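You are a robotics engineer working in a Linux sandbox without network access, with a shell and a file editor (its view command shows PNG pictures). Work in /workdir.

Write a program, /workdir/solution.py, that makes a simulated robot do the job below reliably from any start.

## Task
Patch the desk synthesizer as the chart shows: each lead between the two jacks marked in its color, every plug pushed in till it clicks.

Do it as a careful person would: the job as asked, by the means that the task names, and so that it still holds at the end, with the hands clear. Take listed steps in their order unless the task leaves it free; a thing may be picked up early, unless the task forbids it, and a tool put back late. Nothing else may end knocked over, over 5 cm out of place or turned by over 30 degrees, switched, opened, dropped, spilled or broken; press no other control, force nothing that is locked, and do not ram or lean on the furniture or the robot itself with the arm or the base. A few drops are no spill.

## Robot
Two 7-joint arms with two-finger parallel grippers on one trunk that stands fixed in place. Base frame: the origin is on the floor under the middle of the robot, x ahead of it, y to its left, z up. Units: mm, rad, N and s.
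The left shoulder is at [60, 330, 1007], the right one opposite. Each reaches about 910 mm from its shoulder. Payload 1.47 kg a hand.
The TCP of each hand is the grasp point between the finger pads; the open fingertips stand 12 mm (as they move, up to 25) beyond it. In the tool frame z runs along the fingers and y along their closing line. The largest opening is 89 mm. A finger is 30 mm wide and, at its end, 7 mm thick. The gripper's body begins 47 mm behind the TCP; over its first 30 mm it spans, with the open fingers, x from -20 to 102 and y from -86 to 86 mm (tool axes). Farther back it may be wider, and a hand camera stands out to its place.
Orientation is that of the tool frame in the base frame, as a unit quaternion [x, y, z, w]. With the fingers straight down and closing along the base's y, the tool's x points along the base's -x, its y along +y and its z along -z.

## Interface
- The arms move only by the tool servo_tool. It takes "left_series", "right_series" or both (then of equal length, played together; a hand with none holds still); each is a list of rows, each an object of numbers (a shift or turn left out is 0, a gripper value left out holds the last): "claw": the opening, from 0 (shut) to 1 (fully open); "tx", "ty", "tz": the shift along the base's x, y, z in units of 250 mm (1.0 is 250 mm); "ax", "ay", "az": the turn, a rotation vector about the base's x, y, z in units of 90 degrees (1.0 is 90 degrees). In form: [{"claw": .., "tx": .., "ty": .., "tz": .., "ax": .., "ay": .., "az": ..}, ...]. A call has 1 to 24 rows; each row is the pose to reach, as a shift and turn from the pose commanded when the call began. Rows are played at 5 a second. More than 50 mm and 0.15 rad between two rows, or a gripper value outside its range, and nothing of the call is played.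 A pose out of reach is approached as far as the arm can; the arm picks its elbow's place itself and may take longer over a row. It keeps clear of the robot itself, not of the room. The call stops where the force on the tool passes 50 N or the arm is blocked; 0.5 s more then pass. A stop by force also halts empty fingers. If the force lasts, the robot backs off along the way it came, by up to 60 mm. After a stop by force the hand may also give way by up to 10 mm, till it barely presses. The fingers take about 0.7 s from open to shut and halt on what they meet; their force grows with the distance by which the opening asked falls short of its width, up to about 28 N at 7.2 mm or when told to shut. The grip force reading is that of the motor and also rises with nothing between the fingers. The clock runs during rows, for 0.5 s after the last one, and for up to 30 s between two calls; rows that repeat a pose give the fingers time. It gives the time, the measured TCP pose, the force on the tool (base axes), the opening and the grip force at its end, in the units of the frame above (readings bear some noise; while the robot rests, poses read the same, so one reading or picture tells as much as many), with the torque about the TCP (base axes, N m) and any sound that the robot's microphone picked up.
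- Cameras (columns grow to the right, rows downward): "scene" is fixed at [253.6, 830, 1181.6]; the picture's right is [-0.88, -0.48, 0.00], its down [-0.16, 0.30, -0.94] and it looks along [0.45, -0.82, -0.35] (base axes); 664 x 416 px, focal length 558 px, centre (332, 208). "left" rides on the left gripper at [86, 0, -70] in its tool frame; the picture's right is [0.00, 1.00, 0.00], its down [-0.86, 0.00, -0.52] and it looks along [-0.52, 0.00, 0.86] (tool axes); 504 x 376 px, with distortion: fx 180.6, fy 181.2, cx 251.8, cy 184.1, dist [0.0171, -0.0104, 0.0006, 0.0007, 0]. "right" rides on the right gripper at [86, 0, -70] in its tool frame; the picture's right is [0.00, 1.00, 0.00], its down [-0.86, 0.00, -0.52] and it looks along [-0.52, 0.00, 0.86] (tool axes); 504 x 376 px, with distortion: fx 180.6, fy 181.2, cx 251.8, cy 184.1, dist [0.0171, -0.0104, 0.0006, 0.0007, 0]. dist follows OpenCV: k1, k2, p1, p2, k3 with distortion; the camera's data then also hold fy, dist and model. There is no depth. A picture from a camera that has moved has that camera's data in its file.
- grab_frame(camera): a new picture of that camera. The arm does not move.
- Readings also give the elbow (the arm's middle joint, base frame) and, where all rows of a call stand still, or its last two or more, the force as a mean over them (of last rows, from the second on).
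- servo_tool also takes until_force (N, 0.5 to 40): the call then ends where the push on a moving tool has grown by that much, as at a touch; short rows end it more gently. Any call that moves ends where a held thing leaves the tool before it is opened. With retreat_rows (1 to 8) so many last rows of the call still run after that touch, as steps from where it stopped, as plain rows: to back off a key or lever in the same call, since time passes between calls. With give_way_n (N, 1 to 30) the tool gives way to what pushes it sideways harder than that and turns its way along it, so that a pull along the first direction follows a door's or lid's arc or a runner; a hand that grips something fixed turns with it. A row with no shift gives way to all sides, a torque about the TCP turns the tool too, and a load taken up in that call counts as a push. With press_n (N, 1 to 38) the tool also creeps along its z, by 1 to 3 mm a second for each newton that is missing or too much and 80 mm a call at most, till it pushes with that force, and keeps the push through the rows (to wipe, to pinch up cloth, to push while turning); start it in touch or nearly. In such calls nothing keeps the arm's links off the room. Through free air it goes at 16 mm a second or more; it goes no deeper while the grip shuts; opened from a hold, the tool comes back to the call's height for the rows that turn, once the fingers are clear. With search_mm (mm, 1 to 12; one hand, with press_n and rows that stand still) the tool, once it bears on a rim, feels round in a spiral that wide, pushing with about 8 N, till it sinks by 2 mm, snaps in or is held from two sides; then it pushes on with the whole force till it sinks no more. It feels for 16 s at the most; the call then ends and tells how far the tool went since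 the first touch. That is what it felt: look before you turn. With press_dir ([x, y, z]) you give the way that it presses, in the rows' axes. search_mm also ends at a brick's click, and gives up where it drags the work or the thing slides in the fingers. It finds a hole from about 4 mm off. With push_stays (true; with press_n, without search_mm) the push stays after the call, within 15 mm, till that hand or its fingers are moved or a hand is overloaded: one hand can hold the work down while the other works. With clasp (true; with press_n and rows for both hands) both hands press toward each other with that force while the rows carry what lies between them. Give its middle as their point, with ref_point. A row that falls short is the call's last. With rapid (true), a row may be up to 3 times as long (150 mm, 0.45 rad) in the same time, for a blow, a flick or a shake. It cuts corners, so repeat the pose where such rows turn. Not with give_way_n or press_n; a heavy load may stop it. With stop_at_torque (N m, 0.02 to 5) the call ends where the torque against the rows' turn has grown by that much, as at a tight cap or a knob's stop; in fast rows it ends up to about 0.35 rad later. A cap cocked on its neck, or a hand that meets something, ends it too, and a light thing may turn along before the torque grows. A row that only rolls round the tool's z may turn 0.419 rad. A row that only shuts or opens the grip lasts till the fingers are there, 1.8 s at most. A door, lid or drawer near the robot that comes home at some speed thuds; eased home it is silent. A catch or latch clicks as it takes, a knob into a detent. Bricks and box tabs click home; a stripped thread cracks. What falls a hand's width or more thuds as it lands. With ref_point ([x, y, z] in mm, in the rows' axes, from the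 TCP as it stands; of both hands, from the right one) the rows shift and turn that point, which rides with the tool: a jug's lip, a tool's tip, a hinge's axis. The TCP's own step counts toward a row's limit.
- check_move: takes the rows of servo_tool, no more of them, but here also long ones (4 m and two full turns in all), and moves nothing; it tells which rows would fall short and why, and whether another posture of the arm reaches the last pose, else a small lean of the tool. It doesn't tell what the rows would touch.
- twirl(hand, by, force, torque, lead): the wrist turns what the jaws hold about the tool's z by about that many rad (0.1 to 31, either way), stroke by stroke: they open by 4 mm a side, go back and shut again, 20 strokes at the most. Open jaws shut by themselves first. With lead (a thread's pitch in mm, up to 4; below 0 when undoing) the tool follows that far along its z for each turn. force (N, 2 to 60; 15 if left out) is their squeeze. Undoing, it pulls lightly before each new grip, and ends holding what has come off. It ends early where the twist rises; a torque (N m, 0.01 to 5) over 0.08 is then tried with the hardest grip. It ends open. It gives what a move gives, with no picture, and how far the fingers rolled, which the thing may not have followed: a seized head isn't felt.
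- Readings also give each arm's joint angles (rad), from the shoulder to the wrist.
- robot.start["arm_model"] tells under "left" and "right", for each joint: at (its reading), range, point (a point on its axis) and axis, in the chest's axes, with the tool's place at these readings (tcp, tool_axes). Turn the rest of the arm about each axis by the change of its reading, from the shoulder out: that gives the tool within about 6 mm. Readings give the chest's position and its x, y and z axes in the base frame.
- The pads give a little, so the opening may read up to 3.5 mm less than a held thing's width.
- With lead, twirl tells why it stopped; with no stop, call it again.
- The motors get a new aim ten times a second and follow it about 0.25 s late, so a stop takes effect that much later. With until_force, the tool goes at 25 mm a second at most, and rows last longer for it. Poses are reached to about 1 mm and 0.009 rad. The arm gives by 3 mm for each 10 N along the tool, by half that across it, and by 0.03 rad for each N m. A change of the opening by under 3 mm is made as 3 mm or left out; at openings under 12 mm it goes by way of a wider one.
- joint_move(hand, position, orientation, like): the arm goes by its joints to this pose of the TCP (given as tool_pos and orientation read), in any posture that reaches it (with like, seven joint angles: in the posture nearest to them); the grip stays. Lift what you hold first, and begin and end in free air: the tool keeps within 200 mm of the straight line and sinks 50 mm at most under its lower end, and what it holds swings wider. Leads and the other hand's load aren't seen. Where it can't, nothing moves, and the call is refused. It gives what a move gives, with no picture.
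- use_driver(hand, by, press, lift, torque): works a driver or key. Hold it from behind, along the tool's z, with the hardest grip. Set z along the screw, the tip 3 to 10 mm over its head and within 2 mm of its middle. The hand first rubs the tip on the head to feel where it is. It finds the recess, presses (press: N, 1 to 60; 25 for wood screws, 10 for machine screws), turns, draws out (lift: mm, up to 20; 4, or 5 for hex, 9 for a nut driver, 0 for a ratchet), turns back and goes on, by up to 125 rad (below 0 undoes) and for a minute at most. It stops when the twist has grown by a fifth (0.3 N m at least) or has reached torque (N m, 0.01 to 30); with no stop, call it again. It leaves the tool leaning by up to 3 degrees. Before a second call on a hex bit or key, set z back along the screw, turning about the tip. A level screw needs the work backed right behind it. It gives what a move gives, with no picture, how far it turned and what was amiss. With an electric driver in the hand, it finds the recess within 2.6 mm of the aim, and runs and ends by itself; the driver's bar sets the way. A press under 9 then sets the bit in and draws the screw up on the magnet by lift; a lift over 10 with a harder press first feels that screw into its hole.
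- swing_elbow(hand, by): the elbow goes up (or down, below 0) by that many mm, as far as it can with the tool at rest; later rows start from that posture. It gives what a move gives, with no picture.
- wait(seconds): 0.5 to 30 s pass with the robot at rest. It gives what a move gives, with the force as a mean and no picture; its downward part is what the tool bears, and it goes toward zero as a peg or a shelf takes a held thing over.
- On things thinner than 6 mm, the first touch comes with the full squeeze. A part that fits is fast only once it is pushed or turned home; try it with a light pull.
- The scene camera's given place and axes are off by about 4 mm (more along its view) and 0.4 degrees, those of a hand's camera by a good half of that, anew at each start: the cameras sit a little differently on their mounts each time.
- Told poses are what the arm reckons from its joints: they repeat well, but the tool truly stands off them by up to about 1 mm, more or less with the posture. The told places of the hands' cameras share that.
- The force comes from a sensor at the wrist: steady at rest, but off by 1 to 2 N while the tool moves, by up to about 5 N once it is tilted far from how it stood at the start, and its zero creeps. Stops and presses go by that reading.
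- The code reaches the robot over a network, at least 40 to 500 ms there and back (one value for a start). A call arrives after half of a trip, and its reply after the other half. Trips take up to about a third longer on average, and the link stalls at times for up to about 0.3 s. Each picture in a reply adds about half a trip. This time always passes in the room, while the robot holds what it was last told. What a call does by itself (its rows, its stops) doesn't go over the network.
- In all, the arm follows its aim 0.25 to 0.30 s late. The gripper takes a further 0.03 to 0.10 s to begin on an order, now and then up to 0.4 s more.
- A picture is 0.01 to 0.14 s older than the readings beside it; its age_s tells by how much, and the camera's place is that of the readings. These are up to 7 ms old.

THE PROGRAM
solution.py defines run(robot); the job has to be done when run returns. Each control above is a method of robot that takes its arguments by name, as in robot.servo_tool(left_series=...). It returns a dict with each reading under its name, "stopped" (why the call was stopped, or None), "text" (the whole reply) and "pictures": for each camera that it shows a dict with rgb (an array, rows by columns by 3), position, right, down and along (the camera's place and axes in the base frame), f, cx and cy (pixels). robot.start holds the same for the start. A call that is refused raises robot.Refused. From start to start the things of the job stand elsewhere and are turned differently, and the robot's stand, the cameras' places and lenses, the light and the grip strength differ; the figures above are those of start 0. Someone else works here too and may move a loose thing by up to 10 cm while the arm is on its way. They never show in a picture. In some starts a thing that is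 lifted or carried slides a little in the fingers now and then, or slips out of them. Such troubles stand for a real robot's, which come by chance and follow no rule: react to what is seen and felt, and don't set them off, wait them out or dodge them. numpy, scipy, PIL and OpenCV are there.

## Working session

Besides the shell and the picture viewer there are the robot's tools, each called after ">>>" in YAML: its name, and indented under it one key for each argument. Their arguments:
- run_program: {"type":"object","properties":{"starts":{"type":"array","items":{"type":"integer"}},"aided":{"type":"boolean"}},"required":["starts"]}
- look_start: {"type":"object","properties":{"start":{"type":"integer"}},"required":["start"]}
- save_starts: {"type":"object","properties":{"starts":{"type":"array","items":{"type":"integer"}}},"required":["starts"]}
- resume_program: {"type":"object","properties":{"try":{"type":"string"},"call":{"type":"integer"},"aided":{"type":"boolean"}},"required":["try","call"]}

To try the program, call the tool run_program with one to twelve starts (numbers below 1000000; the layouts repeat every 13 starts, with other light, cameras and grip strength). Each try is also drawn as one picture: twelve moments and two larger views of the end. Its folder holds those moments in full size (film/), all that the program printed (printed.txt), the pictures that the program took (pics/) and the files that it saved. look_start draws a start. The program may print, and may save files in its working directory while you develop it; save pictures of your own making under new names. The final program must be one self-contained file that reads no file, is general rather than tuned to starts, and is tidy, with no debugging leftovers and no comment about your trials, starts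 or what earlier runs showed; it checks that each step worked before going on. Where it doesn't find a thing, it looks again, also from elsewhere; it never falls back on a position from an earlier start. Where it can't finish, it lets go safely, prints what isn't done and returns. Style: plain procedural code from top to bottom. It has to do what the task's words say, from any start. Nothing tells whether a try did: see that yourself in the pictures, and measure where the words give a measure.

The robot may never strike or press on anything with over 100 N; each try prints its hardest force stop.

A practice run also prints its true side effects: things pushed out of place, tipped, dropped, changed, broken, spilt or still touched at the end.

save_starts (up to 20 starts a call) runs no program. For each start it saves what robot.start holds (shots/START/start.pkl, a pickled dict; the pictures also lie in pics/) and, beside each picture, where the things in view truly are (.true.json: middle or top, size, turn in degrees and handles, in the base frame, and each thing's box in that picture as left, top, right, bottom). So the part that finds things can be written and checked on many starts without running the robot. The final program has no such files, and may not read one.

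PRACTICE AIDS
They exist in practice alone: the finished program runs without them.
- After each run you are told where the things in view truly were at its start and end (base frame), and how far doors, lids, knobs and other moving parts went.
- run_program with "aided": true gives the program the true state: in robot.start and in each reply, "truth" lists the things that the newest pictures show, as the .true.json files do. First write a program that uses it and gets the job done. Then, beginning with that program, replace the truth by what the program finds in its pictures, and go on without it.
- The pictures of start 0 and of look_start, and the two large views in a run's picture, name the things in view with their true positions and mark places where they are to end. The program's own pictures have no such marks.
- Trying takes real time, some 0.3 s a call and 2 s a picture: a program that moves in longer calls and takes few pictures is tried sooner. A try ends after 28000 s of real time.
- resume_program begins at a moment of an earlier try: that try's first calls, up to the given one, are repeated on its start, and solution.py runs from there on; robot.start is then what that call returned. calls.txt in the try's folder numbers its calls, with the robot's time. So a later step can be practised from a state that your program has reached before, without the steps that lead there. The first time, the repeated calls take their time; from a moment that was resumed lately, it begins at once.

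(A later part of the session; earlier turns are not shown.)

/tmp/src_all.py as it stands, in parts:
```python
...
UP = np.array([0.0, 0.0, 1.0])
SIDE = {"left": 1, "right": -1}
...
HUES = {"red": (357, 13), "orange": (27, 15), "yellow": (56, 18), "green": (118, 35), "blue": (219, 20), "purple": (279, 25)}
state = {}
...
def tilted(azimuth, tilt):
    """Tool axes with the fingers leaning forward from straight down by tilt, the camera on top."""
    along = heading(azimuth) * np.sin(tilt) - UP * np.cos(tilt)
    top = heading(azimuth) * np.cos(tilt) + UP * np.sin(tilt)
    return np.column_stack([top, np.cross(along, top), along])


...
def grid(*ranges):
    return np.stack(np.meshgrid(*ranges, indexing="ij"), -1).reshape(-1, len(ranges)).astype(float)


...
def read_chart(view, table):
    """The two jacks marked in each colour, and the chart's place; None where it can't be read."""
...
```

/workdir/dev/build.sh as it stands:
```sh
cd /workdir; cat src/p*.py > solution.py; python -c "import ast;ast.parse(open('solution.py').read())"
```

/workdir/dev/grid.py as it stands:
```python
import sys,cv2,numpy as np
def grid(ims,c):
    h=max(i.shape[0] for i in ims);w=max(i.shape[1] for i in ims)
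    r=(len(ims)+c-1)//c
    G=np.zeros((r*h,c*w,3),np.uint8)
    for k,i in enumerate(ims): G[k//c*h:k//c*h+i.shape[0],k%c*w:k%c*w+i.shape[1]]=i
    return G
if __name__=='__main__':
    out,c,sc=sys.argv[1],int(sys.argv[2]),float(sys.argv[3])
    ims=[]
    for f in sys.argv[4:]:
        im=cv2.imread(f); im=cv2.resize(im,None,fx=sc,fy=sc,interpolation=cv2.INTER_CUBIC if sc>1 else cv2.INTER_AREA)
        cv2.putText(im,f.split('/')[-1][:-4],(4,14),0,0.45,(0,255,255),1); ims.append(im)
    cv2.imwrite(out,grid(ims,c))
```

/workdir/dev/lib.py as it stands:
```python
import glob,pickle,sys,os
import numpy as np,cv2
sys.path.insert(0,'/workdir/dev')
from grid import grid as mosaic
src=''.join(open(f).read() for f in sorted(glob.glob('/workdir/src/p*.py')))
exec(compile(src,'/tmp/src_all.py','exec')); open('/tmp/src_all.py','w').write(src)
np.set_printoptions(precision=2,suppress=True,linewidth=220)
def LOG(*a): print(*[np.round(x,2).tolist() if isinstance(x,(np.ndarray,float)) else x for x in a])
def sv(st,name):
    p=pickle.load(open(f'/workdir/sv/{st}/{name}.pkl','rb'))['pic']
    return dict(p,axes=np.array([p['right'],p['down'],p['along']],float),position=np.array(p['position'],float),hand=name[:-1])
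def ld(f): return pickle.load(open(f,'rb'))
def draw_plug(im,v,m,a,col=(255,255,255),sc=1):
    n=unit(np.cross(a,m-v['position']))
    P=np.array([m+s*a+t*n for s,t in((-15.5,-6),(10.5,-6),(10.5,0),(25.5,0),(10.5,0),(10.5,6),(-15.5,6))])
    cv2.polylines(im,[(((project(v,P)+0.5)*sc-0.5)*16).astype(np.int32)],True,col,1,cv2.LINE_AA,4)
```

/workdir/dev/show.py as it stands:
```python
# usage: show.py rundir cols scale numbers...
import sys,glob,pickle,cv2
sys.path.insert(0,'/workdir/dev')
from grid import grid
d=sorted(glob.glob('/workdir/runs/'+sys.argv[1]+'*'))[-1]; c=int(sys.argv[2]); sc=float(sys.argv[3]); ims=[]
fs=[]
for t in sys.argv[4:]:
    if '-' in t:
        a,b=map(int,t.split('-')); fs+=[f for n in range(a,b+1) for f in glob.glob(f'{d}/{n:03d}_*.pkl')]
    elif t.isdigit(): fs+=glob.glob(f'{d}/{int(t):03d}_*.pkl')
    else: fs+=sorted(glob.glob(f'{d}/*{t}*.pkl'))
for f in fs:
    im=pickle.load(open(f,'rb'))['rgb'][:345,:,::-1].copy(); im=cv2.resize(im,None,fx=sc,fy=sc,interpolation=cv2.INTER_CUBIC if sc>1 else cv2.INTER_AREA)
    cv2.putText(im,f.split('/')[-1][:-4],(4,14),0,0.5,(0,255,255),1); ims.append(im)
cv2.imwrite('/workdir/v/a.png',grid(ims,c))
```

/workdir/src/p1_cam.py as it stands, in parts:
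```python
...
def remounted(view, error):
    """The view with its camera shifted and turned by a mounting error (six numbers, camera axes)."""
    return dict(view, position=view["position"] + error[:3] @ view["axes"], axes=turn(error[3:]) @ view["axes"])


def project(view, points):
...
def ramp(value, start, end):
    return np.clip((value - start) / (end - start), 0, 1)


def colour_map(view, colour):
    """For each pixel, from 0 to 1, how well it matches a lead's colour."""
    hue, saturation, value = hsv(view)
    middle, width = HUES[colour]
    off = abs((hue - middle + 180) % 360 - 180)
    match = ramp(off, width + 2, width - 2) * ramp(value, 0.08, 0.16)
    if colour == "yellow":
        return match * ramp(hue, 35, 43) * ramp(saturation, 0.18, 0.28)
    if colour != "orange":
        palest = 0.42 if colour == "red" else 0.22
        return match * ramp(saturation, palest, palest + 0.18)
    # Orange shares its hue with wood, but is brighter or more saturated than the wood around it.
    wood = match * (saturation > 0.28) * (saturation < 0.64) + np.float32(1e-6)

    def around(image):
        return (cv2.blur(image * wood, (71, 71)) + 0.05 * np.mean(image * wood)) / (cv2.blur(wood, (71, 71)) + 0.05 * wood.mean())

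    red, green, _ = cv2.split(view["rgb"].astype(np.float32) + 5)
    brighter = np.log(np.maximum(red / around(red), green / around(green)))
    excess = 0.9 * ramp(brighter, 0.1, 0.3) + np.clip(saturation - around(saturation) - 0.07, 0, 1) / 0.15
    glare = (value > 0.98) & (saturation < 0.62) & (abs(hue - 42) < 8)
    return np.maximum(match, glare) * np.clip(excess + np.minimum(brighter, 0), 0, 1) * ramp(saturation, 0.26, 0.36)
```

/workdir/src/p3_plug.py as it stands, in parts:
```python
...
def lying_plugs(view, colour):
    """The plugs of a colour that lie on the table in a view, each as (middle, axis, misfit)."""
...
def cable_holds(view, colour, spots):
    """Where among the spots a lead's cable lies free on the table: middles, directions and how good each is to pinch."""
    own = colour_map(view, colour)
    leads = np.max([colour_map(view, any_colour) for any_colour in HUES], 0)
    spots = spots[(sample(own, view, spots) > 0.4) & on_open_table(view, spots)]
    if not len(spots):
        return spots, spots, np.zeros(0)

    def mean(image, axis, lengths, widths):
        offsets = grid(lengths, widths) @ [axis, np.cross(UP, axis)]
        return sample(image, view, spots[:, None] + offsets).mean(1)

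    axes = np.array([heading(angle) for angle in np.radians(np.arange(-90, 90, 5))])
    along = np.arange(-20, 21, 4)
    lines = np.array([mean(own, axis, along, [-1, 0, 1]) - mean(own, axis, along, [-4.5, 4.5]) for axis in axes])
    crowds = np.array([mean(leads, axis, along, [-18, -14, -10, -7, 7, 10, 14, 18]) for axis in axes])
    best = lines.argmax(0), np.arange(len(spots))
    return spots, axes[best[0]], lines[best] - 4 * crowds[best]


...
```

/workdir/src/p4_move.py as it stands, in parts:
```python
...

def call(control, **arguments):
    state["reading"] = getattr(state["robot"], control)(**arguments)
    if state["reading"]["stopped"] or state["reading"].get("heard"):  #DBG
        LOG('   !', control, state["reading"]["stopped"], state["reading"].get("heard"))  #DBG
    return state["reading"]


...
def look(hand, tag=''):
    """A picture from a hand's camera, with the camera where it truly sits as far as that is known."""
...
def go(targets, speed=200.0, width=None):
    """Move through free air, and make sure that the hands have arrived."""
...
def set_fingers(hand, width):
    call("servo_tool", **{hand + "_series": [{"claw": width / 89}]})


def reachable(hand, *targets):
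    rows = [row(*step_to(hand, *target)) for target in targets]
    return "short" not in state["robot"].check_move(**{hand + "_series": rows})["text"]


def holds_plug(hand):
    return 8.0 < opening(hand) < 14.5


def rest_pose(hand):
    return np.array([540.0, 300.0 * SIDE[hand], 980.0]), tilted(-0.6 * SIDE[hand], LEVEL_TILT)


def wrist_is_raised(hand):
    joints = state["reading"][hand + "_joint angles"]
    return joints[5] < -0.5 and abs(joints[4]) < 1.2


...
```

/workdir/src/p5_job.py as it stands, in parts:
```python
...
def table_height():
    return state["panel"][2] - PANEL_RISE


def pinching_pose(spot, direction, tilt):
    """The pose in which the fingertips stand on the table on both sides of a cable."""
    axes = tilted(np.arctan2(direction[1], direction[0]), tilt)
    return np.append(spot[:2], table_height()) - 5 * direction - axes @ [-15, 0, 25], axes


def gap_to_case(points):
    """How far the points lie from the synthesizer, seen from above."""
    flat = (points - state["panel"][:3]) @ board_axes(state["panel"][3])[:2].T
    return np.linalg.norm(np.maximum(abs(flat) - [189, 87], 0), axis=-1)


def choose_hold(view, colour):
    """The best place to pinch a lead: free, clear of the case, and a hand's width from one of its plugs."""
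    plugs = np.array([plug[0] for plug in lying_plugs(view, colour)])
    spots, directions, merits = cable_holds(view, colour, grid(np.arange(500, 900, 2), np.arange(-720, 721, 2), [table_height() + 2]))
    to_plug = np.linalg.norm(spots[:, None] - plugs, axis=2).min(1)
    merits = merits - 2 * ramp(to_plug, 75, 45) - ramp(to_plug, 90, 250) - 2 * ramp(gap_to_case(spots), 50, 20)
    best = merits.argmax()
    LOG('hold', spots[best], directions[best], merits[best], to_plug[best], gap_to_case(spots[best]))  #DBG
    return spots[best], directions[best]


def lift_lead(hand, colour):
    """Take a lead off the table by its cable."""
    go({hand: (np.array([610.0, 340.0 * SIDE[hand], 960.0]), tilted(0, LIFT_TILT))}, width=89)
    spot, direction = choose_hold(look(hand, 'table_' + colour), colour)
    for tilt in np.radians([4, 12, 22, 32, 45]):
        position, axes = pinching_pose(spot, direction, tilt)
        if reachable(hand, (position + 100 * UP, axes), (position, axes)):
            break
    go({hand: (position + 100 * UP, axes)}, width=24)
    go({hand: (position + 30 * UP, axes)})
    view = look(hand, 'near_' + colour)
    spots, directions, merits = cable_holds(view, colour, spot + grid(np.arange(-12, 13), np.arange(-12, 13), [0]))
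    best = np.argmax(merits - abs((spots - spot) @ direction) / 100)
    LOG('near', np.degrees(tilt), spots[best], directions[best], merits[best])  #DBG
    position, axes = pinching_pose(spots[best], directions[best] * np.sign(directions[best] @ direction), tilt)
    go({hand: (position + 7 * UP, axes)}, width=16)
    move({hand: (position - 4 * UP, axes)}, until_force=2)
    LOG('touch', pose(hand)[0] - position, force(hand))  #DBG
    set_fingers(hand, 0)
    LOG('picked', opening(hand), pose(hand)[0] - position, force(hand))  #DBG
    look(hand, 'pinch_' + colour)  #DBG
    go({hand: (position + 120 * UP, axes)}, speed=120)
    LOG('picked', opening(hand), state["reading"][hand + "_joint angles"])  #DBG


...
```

View /workdir/v/a.png

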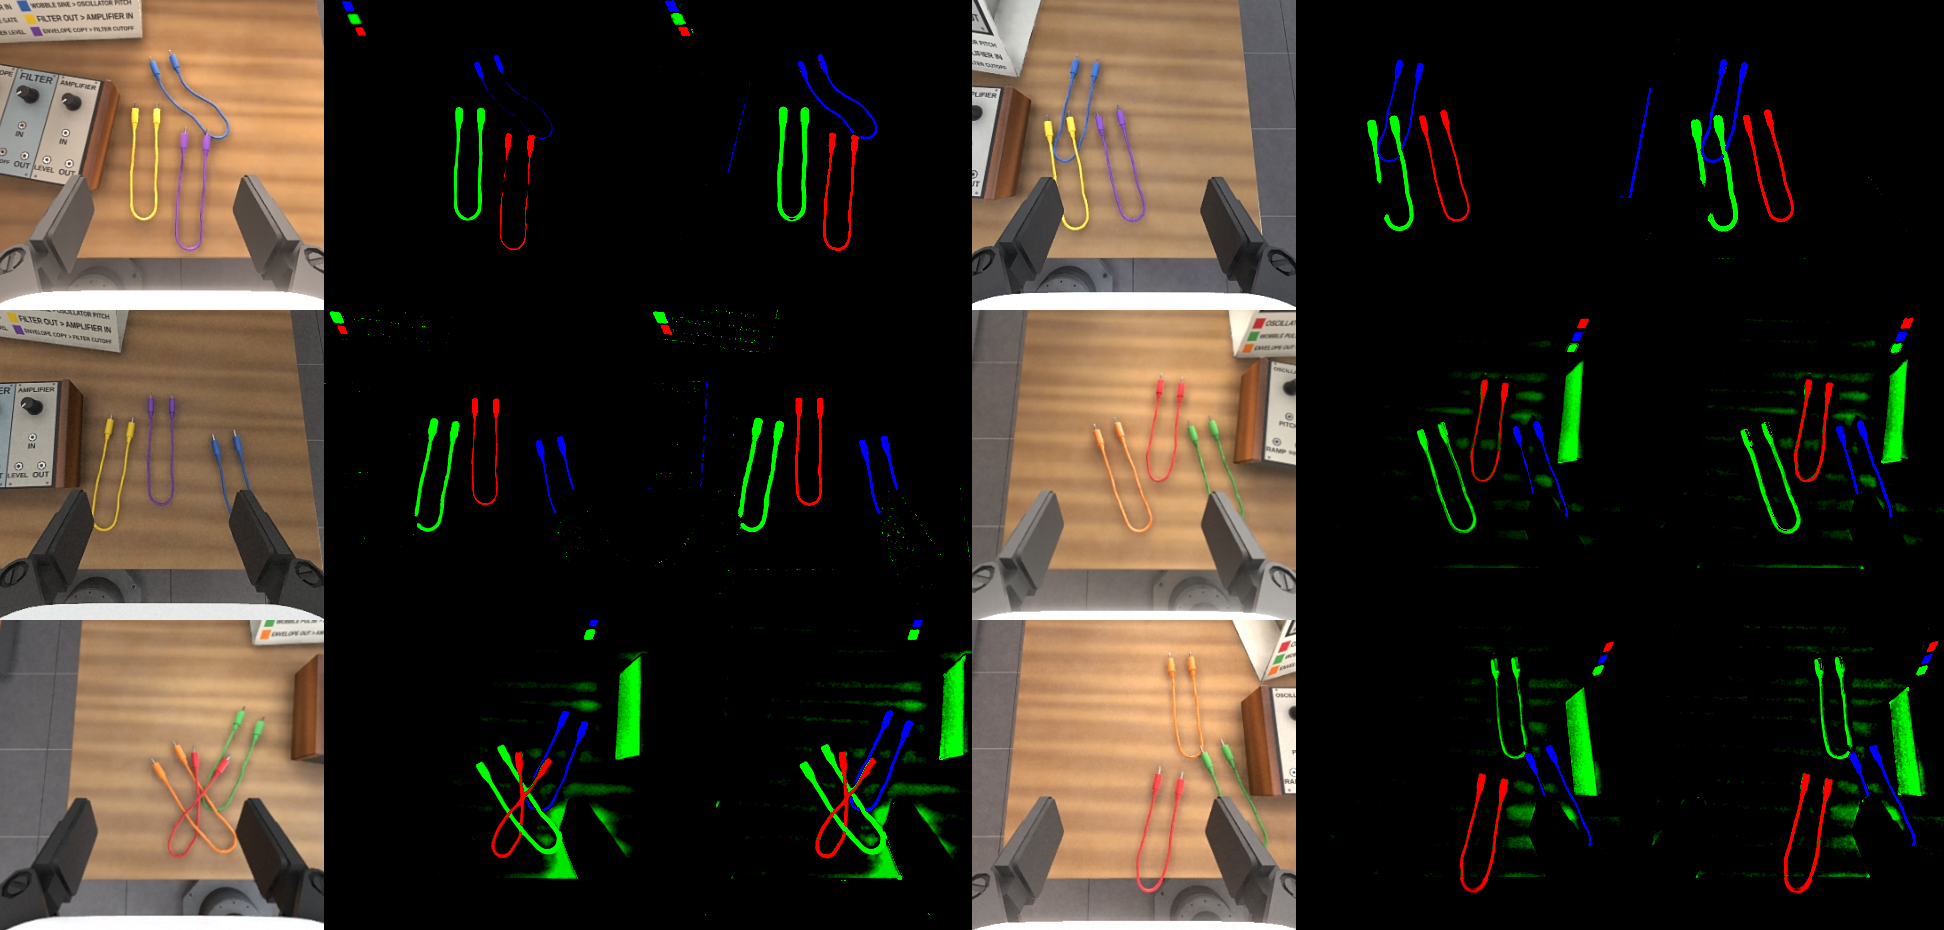

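```bash
cd /workdir && python - <<'E'
p='src/p1_cam.py'; s=open(p).read()
s=s.replace('''def colour_map(view, colour):''','''def sharpened(view):
    """The view with thin lines set off more strongly from their ground, so that far cables keep their colour."""
    ground = cv2.medianBlur(view["rgb"], 9).astype(np.float32)
    return dict(view, rgb=np.clip(ground + 1.8 * (cv2.GaussianBlur(view["rgb"].astype(np.float32), (0, 0), 0.5) - ground), 0, 255))


def colour_map(view, colour):''')
open(p,'w').write(s)
p='src/p3_plug.py'; s=open(p).read()
s=s.replace('''    own = colour_map(view, colour)
    leads = np.max([colour_map(view, any_colour) for any_colour in HUES], 0)
''','''    own = colour_map(sharpened(view), colour)
    leads = ramp(np.max([colour_map(view, any_colour) for any_colour in HUES], 0), 0.5, 0.9)
''')
open(p,'w').write(s)
p='src/p4_move.py'; s=open(p).read()
a=s.index('def reachable'); b=s.index('def holds_plug')
s=s[:a]+s[b:]
a=s.index('def wrist_is_raised')
s=s[:a]+'''def take_posture(hand, position, axes, like):
    """Bring an empty hand to a pose, with its wrist bent the way it is in the posture like."""
    joints = state["reading"][hand + "_joint angles"]
    if joints[5] * like[5] < 0 or abs(joints[4]) > 1.4:
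        call("joint_move", hand=hand, position=position.tolist(), like=like, orientation=Rotation.from_matrix(axes).as_quat().tolist())
    else:
        go({hand: (position, axes)}, speed=240)
    LOG('posture', hand, state["reading"][hand + "_joint angles"], state["reading"][hand + "_elbow"])  #DBG


def rest(hand):
    """Bring an empty hand to its side, elbow and wrist raised: from there the level hand reaches the whole panel."""
    take_posture(hand, *rest_pose(hand), WRIST_RAISED)
    if state["reading"][hand + "_elbow"][2] < 1200:
        call("swing_elbow", hand=hand, by=150)
        LOG('elbow', hand, state["reading"][hand + "_joint angles"], state["reading"][hand + "_elbow"])  #DBG
'''
s=s.replace('''def call(control''','''# Joint angles with the elbow up and the hand bent up from the forearm, or down from it.
WRIST_RAISED = [0, 0.5, 0, 2.6, 0, -1.3, 0]
WRIST_LOWERED = [0, 0.6, 0, 1.8, 0, 0.8, 0]
ARM_REACH, HAND_LENGTH = 632.0, 258.0


def call(control''')
open(p,'w').write(s)
p='src/p5_job.py'; s=open(p).read()
a=s.index('def choose_hold'); b=s.index("    go({hand: (position + 100 * UP, axes)}, width=24)")
s=s[:a]+'''def choose_hold(view, colour):
    """The best place to pinch a lead, with its direction and the tool's tilt: in reach, free, and a hand's width from a plug."""
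    plugs = np.array([plug[0] for plug in lying_plugs(view, colour)])
    spots, directions, merits = cable_holds(view, colour, grid(np.arange(500, 900, 2), np.arange(-720, 721, 2), [table_height() + 2]))
    outward = spots + 60 * UP - [60, 330 * SIDE[view["hand"]], 1007]
    directions = directions * np.sign(np.sum(directions * outward, 1))[:, None]
    tilts = np.full(len(spots), 2.0)
    for tilt in np.radians(np.arange(40, 3, -4)):
        wrists = outward + (HAND_LENGTH + 25) * (np.cos(tilt) * UP - np.sin(tilt) * directions)
        tilts[np.linalg.norm(wrists, axis=1) < ARM_REACH] = tilt
    to_plug = np.linalg.norm(spots[:, None] - plugs, axis=2).min(1)
    merits = merits - 2 * ramp(to_plug, 75, 45) - 2 * ramp(to_plug, 90, 290) - 2 * ramp(gap_to_case(spots), 50, 20) - tilts ** 2
    best = merits.argmax()
    LOG('hold', spots[best], directions[best], merits[best], to_plug[best], gap_to_case(spots[best]), np.degrees(tilts[best]))  #DBG
    return spots[best], directions[best], tilts[best]


def lift_lead(hand, colour):
    """Take a lead off the table by its cable."""
    take_posture(hand, np.array([620.0, 350.0 * SIDE[hand], 950.0]), tilted(0, np.radians(35)), WRIST_LOWERED)
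    set_fingers(hand, 89)
    spot, direction, tilt = choose_hold(look(hand, 'table_' + colour), colour)
    position, axes = pinching_pose(spot, direction, tilt)
'''+s[b:]
s=s.replace("go({hand: (position + 100 * UP, axes)}, width=24)","go({hand: (position + 80 * UP, axes)}, width=24)")
s=s.replace("go({hand: (position + 120 * UP, axes)}, speed=120)","go({hand: (position + [-15, 0, 110], axes)}, speed=120)")
open(p,'w').write(s)
E
cat > dev/t3.py <<'E'
exec(open('/workdir/dev/lib.py').read())
cal=ld('v/cal.pkl'); ims=[]
LOG0=LOG
def LOG(*a):
    if a[0]=='hold': LOG0(*a[3:],end=' | ') if 0 else print(np.round(a[3:],2),end=' ')
for st in range(13):
    state['panel'],mounts=cal[st][:2]
    state['chart']=read_chart(remounted(sv(st,'right5'),mounts['right']),740)[1] if 1 else 0
    for h,cs in (('left',('green','orange','red')),('right',('blue','yellow','purple'))):
        v=remounted(sv(st,h+'0'),mounts[h]); im=v['rgb'][:,:,::-1].copy()
        for c in cs:
            s_,d,t=choose_hold(v,c); cv2.polylines(im,[project(v,s_+np.outer([-1,1],np.cross(d,UP))*14).astype(np.int32)],False,(255,255,255),1)
        ims.append(im[60:330,120:390])
    print()
cv2.imwrite('v/a.png',mosaic(ims,7))
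E
python dev/t3.py
```

```text
[ 0.97 85.49 55.55  4.  ] [  0.76  87.84 175.55   4.  ] [  0.94  89.93 105.65   8.  ] [ 0.75 74.62 99.6  20.  ] [ 0.77 90.32 89.13  4.  ] [  0.93  87.89 178.05   4.  ] 
[ 0.77 89.97 52.25 16.  ] [  0.62  91.81 187.93   4.  ] [  0.73 105.78  61.15   4.  ] [  0.94  75.39 223.41   4.  ] [ 0.59 81.09 75.47  8.  ] [  0.96  83.46 174.36   4.  ] 
[ 0.66 83.59 83.2   4.  ] [  0.75  75.43 314.93   4.  ] [  0.48 112.63  75.99   4.  ] [  0.88  90.77 146.36  16.  ] [ 0.62 85.23 66.77  4.  ] [  0.97  80.01 138.91   4.  ] 
[ 0.96 84.6  58.73  4.  ] [  0.45 111.66 160.86   4.  ] [  0.89  82.08 183.23   8.  ] [  0.8   74.78 105.98  12.  ] [  0.53  88.79 103.34   4.  ] [  0.98  80.14 193.79   4.  ] 
[  0.75 112.56  96.08   4.  ] [  0.35  77.69 182.58  20.  ] [  0.87  78.02 136.5   16.  ] [  0.52  97.83 207.6   20.  ] [ 0.78 88.64 97.88  4.  ] [  0.91  75.72 167.84   4.  ] 
[ 0.96 84.92 87.51  4.  ] [  0.15  78.01 214.8    4.  ] [  0.52 127.09 241.63   4.  ] [  0.88  76.63 180.92  16.  ] [ 0.49 78.62 63.24  4.  ] [  0.58 107.47 120.35   4.  ] 
[ -0.24 137.61  47.21   4.  ] [  0.62  75.81 208.76   4.  ] [  0.93  85.45 127.96   4.  ] [  0.94  90.36 204.69   4.  ] [ 0.7  84.7  79.59 12.  ] [ 0.98 82.67 94.62  4.  ] 
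[ 0.51 75.23 75.86 24.  ] [  0.74  86.65 156.13   4.  ] [  0.87  89.31 124.56  16.  ] [  0.94  84.21 254.9    4.  ] [ 0.76 87.25 75.34  4.  ] [  0.97  76.41 165.15   4.  ] 
[ 0.96 87.12 49.84  4.  ] [  0.58  86.4  240.9   20.  ] [  0.29  89.54 128.31  20.  ] [  0.9   90.18 200.82  16.  ] [ 0.77 87.8  68.4   4.  ] [  0.83  88.26 163.03  12.  ] 
[  0.36 137.95  50.99   4.  ] [ 0.67 89.23 82.27 20.  ] [  0.99  79.36 149.31   4.  ] [  0.75  76.72 141.73  16.  ] [ 0.52 90.57 71.72  4.  ] [  0.97  82.34 151.88   4.  ] 
[ 0.98 80.83 58.61  4.  ] [  0.62  84.7  213.41   4.  ] [  0.91  86.89 119.34  12.  ] [  0.78  76.72 255.03  24.  ] [ 0.64 78.39 85.84  4.  ] [  0.95  84.47 132.86   4.  ] 
[ 0.97 81.75 63.35  4.  ] [  0.62  88.69 247.21   4.  ] [  0.9   80.34 181.44  12.  ] [  0.82  89.9  217.59  24.  ] [ 0.57 82.74 94.73  8.  ] [  0.98  76.37 213.26   4.  ] 
[ 0.92 82.78 67.86 12.  ] [  0.67  82.66 288.24   4.  ] [  0.99  85.45 146.19   4.  ] [  0.94  79.05 165.69   4.  ] [ 0.57 85.66 83.26  4.  ] [  0.72  83.21 243.66  28.  ] 
```

View /workdir/v/a.png

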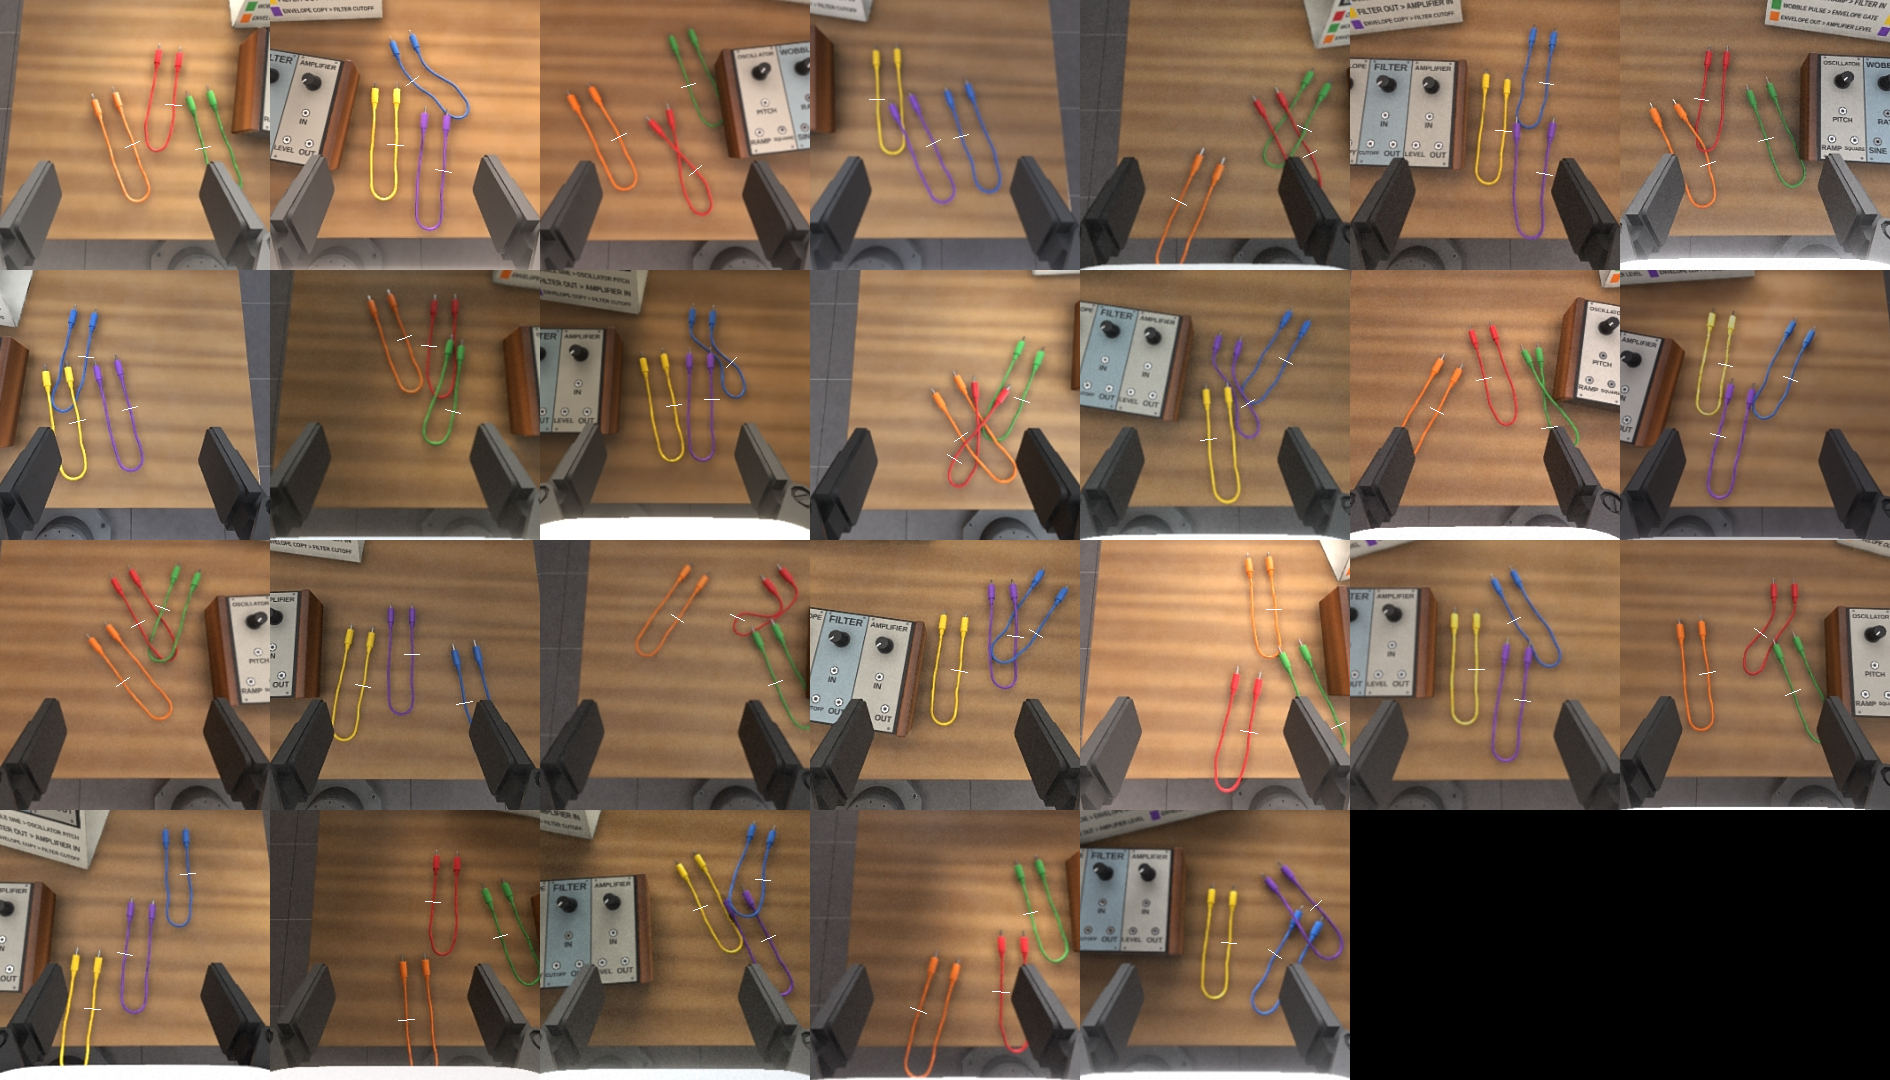

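```bash
cd /workdir && sh dev/build.sh
```

```text
(no output)
```

>>> run_program:
  starts: [0]

```text
start 0: the program ran to its end; ended at 871 s after 662 calls; force stops 0; side effects: none; picture: runs/023_start0/film.png
truly, at the start (base frame, mm): red patch lead middle [697.0, 275.0, 743.0]; red plug middle [804.0, 279.0, 746.0], turned -99.0 degrees; red plug middle [798.0, 239.0, 746.0], turned -99.0 degrees; blue patch lead middle [739.0, -392.0, 743.0]; blue plug middle [829.0, -352.0, 746.0], turned -70.0 degrees; green patch lead middle [617.0, 174.0, 743.0]; green plug middle [713.0, 221.0, 746.0], turned -75.0 degrees; green plug middle [723.0, 182.0, 746.0], turned -75.0 degrees; yellow patch lead middle [617.0, -297.0, 743.0]; yellow plug middle [722.0, -319.0, 746.0], turned -91.0 degrees; orange patch lead middle [613.0, 339.0, 743.0]; orange plug middle [705.0, 393.0, 746.0], turned -70.0 degrees; orange plug middle [719.0, 356.0, 746.0], turned -70.0 degrees; purple patch lead middle [570.0, -378.0, 743.0]; purple plug middle [677.0, -369.0, 746.0], turned -96.0 degrees; purple plug middle [673.0, -409.0, 746.0], turned -96.0 degrees
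truly, at the end (base frame, mm): red patch lead middle [716.0, 6.0, 865.0]; red plug middle [691.0, -116.0, 808.0], turned -37.0 degrees; red plug middle [686.0, 109.0, 808.0], turned 149.0 degrees; blue patch lead middle [698.0, 31.0, 819.0]; blue plug middle [674.0, 43.0, 808.0], turned -23.0 degrees; blue plug middle [726.0, 85.0, 808.0], turned -138.0 degrees; green patch lead middle [689.0, 19.0, 820.0]; green plug middle [668.0, 9.0, 811.0], turned 19.0 degrees; green plug middle [702.0, -49.0, 808.0], turned 107.0 degrees; yellow patch lead middle [640.0, -130.0, 821.0]; yellow plug middle [644.0, -125.0, 809.0], turned 72.0 degrees; yellow plug middle [679.0, -183.0, 808.0], turned -167.0 degrees; orange patch lead middle [694.0, -80.0, 876.0]; orange plug middle [639.0, -158.0, 808.0], turned -35.0 degrees; orange plug middle [662.0, -24.0, 808.0], turned 145.0 degrees; purple patch lead middle [688.0, -119.0, 844.0]
truly, parts that move: wobble knob turns from 0 (shut) to 270 (open) degrees: 0 at the start, 0 to 0 on the way, 0 at the end; oscillator knob turns from 0 (shut) to 270 (open) degrees: 0 at the start, 0 to 0 on the way, 0 at the end; filter knob turns from 0 (shut) to 270 (open) degrees: 0 at the start, 0 to 0 on the way, 0 at the end; envelope knob turns from 0 (shut) to 270 (open) degrees: 0 at the start, 0 to 0 on the way, 0 at the end; amplifier knob turns from 0 (shut) to 270 (open) degrees: 0 at the start, 0 to 0 on the way, 0 at the end
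```

```bash
cd /workdir && grep -E "hold|picked|length|caught|hole|down|search|snap|short|push|ease|elbow" runs/023_start0/log.txt | cut -c1-130 | awk '{ if ($2=="push"||$2=="ease") {last=$0; if ($2=="push") lp=$0} else { if (last!="") {print lp; last=""}; print } }' | grep -v "servo_tool None snap" | head -120; python dev/show.py 023 4 0.9 end_
```

```text
  46.7 hold [738.0, -362.0, 741.75] [0.64, 0.77, 0.0] 0.74 91.69 113.79 20.0
  55.0 picked 2.8 [0.05, -0.12, 1.22] [-0.2, 0.3, 1.4]
  57.3 picked 2.8 [-0.216, 0.614, 0.115, 1.522, 0.305, 0.84, -1.187]
  86.3 caught 12.9 [-12.73, -0.97, 13.17] [-0.98, -0.0, 0.21]
  86.3 length 270.3
 117.2 caught 12.2 [-11.48, -0.41, 14.56] [-0.95, -0.0, 0.3]
 117.2 length 272.4
 129.9 hole [725.99, 85.69, 796.44] [-0.17, 0.01, -0.01] 8
 135.3 down [0.45, -0.17, 9.01] [0.5, -0.2, 3.3]
 139.4 push [0.15, 0.03, 0.81] [-2.4, 0.8, 10.4] [0.13, 0.23, 0.06]
 140.4 push [0.15, -0.37, -0.59] [-0.3, 0.3, 12.4] [-0.11, 0.18, 0.18]
 153.7 hole [673.96, 42.78, 796.44] [0.0, -0.34, -0.01] 6
 159.1 down [0.46, -0.38, 10.19] [-1.3, -0.6, 4.3]
 164.2 push [0.26, -0.38, 4.39] [-1.3, -1.1, 16.8] [-0.11, 0.24, -0.06]
 165.3 push [0.26, -0.28, 0.39] [-1.3, -1.1, 16.8] [-0.02, 0.25, 0.0]
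 180.8 hold [636.0, 202.0, 741.75] [0.98, 0.17, 0.0] 0.95 80.44 55.09 4.0
 188.3 picked 3.1 [0.26, -0.13, 0.46] [-0.5, -0.2, 0.7]
 190.7 picked 3.1 [0.274, 0.426, -0.052, 1.763, -0.014, 0.897, 0.492]
 218.5 caught 11.9 [-11.27, -0.18, 14.6] [-0.95, 0.0, 0.31]
 218.5 length 287.7
 249.6 caught 12.2 [-10.63, -0.02, 14.52] [-0.95, 0.0, 0.31]
 249.6 length 267.6
 262.8 hole [702.33, -48.34, 796.45] [-0.16, -0.09, -0.0] 6
 268.1 down [0.43, -0.37, 9.56] [-1.3, -0.9, 4.0]
 272.2 push [0.23, -0.57, 3.46] [-3.9, -2.2, 14.3] [-0.37, 0.38, 0.46]
 273.3 push [0.43, -0.57, -0.34] [-0.5, -1.0, 12.5] [0.03, 0.0, 0.16]
 287.3 hole [668.09, 9.88, 796.46] [0.04, 0.25, 0.0] 14
 292.7 down [0.68, -0.48, 9.33] [0.2, -1.6, 3.7]
 306.1 push [0.68, -0.48, -0.87] [-4.8, 2.2, 44.5] [0.29, 0.44, 0.3]
 322.3 hold [722.0, 250.0, 741.75] [1.0, -0.09, 0.0] 0.97 77.07 108.09 8.0
 330.2 picked 3.1 [-0.15, -0.54, 0.1] [-0.6, -0.3, 0.0]
 332.6 picked 3.1 [0.157, 0.621, -0.045, 1.475, 0.026, 0.906, 0.023]
 359.8 caught 12.2 [-11.57, 0.13, 14.29] [-0.95, -0.0, 0.31]
 359.8 length 290.0
 390.6 caught 12.2 [-10.95, -0.06, 14.35] [-0.95, 0.0, 0.31]
 390.6 length 262.6
 403.6 hole [690.58, -115.33, 796.47] [-0.08, -0.12, 0.02] 8
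 408.7 down [0.56, -0.74, 10.29] [-0.9, -1.5, 4.6]
 413.8 push [0.26, -0.84, 4.39] [-4.2, -1.7, 19.5] [-0.2, 0.4, 0.03]
 414.9 push [0.66, -0.94, -0.11] [0.2, -0.7, 16.8] [-0.15, -0.17, 0.03]
 428.9 hole [685.37, 109.93, 796.44] [-0.42, -0.15, -0.01] 12
 434.6 down [-0.3, 0.04, 10.23] [0.2, 0.0, 0.7]
 440.7 push [-0.3, 0.04, 4.23] [-2.4, 1.2, 18.2] [-0.02, 0.26, 0.08]
 441.8 push [-0.4, 0.14, 0.13] [-1.3, 0.1, 18.3] [-0.02, 0.26, 0.08]
 456.2 hold [634.0, -318.0, 741.75] [1.0, -0.09, 0.0] 0.9 89.88 88.56 4.0
 464.0 picked 3.1 [-0.79, 0.12, 0.56] [0.1, 0.6, 0.5]
 466.4 picked 2.8 [0.11, 0.372, -0.094, 1.847, 0.031, 0.855, 0.089]
 494.9 caught 11.9 [-11.18, -0.3, 14.07] [-0.95, 0.01, 0.31]
 494.9 length 290.4
 525.5 caught 12.2 [-11.52, 0.31, 14.3] [-0.95, 0.0, 0.31]
 525.5 length 273.6
 538.2 hole [678.81, -182.38, 796.47] [-0.01, -0.21, 0.01] 9
 543.4 down [-0.11, -0.39, 12.5] [-0.2, -0.4, 0.3]
 560.8 search [-0.41, -0.99, 4.0] [1.6, -2.3, 6.4] 
 561.8 push [-0.61, -1.09, 3.9] [-1.8, -2.4, 12.0] [-0.13, 0.31, -0.07]
 562.8 push [-0.51, -1.09, 0.1] [0.4, -1.6, 11.8] [-0.15, 0.14, 0.18]
 575.5 hole [644.66, -124.47, 796.49] [0.29, -0.18, 0.03] 7
 580.9 down [1.84, -0.82, 10.41] [2.5, -1.0, 2.5]
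 587.0 push [1.84, -0.82, 3.91] [-2.6, 1.6, 19.9] [0.15, 0.3, 0.08]
 588.0 push [1.74, -0.62, 0.61] [-2.7, 1.7, 19.9] [0.12, 0.14, 0.07]
 603.8 hold [596.0, -358.0, 741.75] [0.98, -0.17, 0.0] 0.97 82.51 134.56 4.0
 611.4 picked 3.1 [-0.29, -0.27, 0.26] [0.2, -0.1, 0.3]
 613.8 picked 3.1 [0.058, 0.253, -0.115, 2.018, 0.03, 0.801, 0.106]
 642.5 caught 12.2 [-10.56, 0.44, 14.17] [-0.95, -0.0, 0.31]
 642.5 length 293.9
 673.7 caught 12.9 [-11.67, -0.08, 13.89] [-0.95, -0.0, 0.31]
 673.7 length 265.4
 687.4 hole [656.72, -57.37, 796.48] [0.52, -0.04, 0.03] 7
 692.9 down [0.04, -0.32, 10.27] [0.3, -0.7, 3.7]
 697.0 push [0.04, -0.12, 3.87] [-2.6, 1.6, 14.1] [0.41, 0.09, -0.14]
 698.0 push [-0.06, -0.22, 0.37] [-1.1, 0.6, 13.0] [-0.0, 0.07, 0.42]
 712.5 hole [650.78, -91.07, 796.44] [0.49, -0.26, -0.02] 9
 717.5 down [0.14, 0.83, 17.05] [0.1, 0.2, 0.6]
 722.3 search [-3.16, -1.17, 8.85] [0.4, 0.4, 1.0] 
 726.4 push [-3.26, -1.17, 6.45] [-4.2, -1.3, 16.2] [-0.32, 0.22, 0.21]
 727.4 push [-2.96, -1.07, 2.85] [-1.3, -0.6, 15.6] [0.04, 0.07, -0.26]
 741.1 hold [636.0, 326.0, 741.75] [0.94, 0.34, 0.0] 0.74 88.35 175.86 4.0
 749.3 picked 3.1 [0.18, 0.79, 0.56] [-0.6, -0.4, 1.1]
 751.6 picked 2.8 [0.096, 0.374, -0.093, 1.843, 0.009, 0.86, 0.354]
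 780.5 caught 11.9 [-11.64, 0.09, 14.41] [-0.95, -0.0, 0.31]
 780.5 length 286.4
 811.7 caught 12.9 [-10.9, 0.68, 13.84] [-0.95, -0.0, 0.31]
 811.7 length 268.8
 824.8 hole [662.23, -23.59, 796.47] [0.11, 0.25, 0.01] 9
 830.2 down [-0.61, -0.43, 11.64] [0.2, 0.0, -0.2]
 836.4 push [-0.81, -0.53, 5.94] [-3.7, 1.8, 18.0] [0.18, 0.23, -0.19]
 837.4 push [-0.41, -0.23, 1.74] [-0.2, 0.6, 15.7] [0.09, 0.05, 0.49]
 852.7 hole [638.79, -157.93, 796.43] [0.34, -0.16, -0.02] 8
 858.0 down [0.43, -0.52, 9.42] [-1.1, -1.4, 3.7]
 861.1 push [0.23, -0.42, 3.22] [-2.0, -0.2, 11.0] [-0.01, 0.16, -0.0]
```

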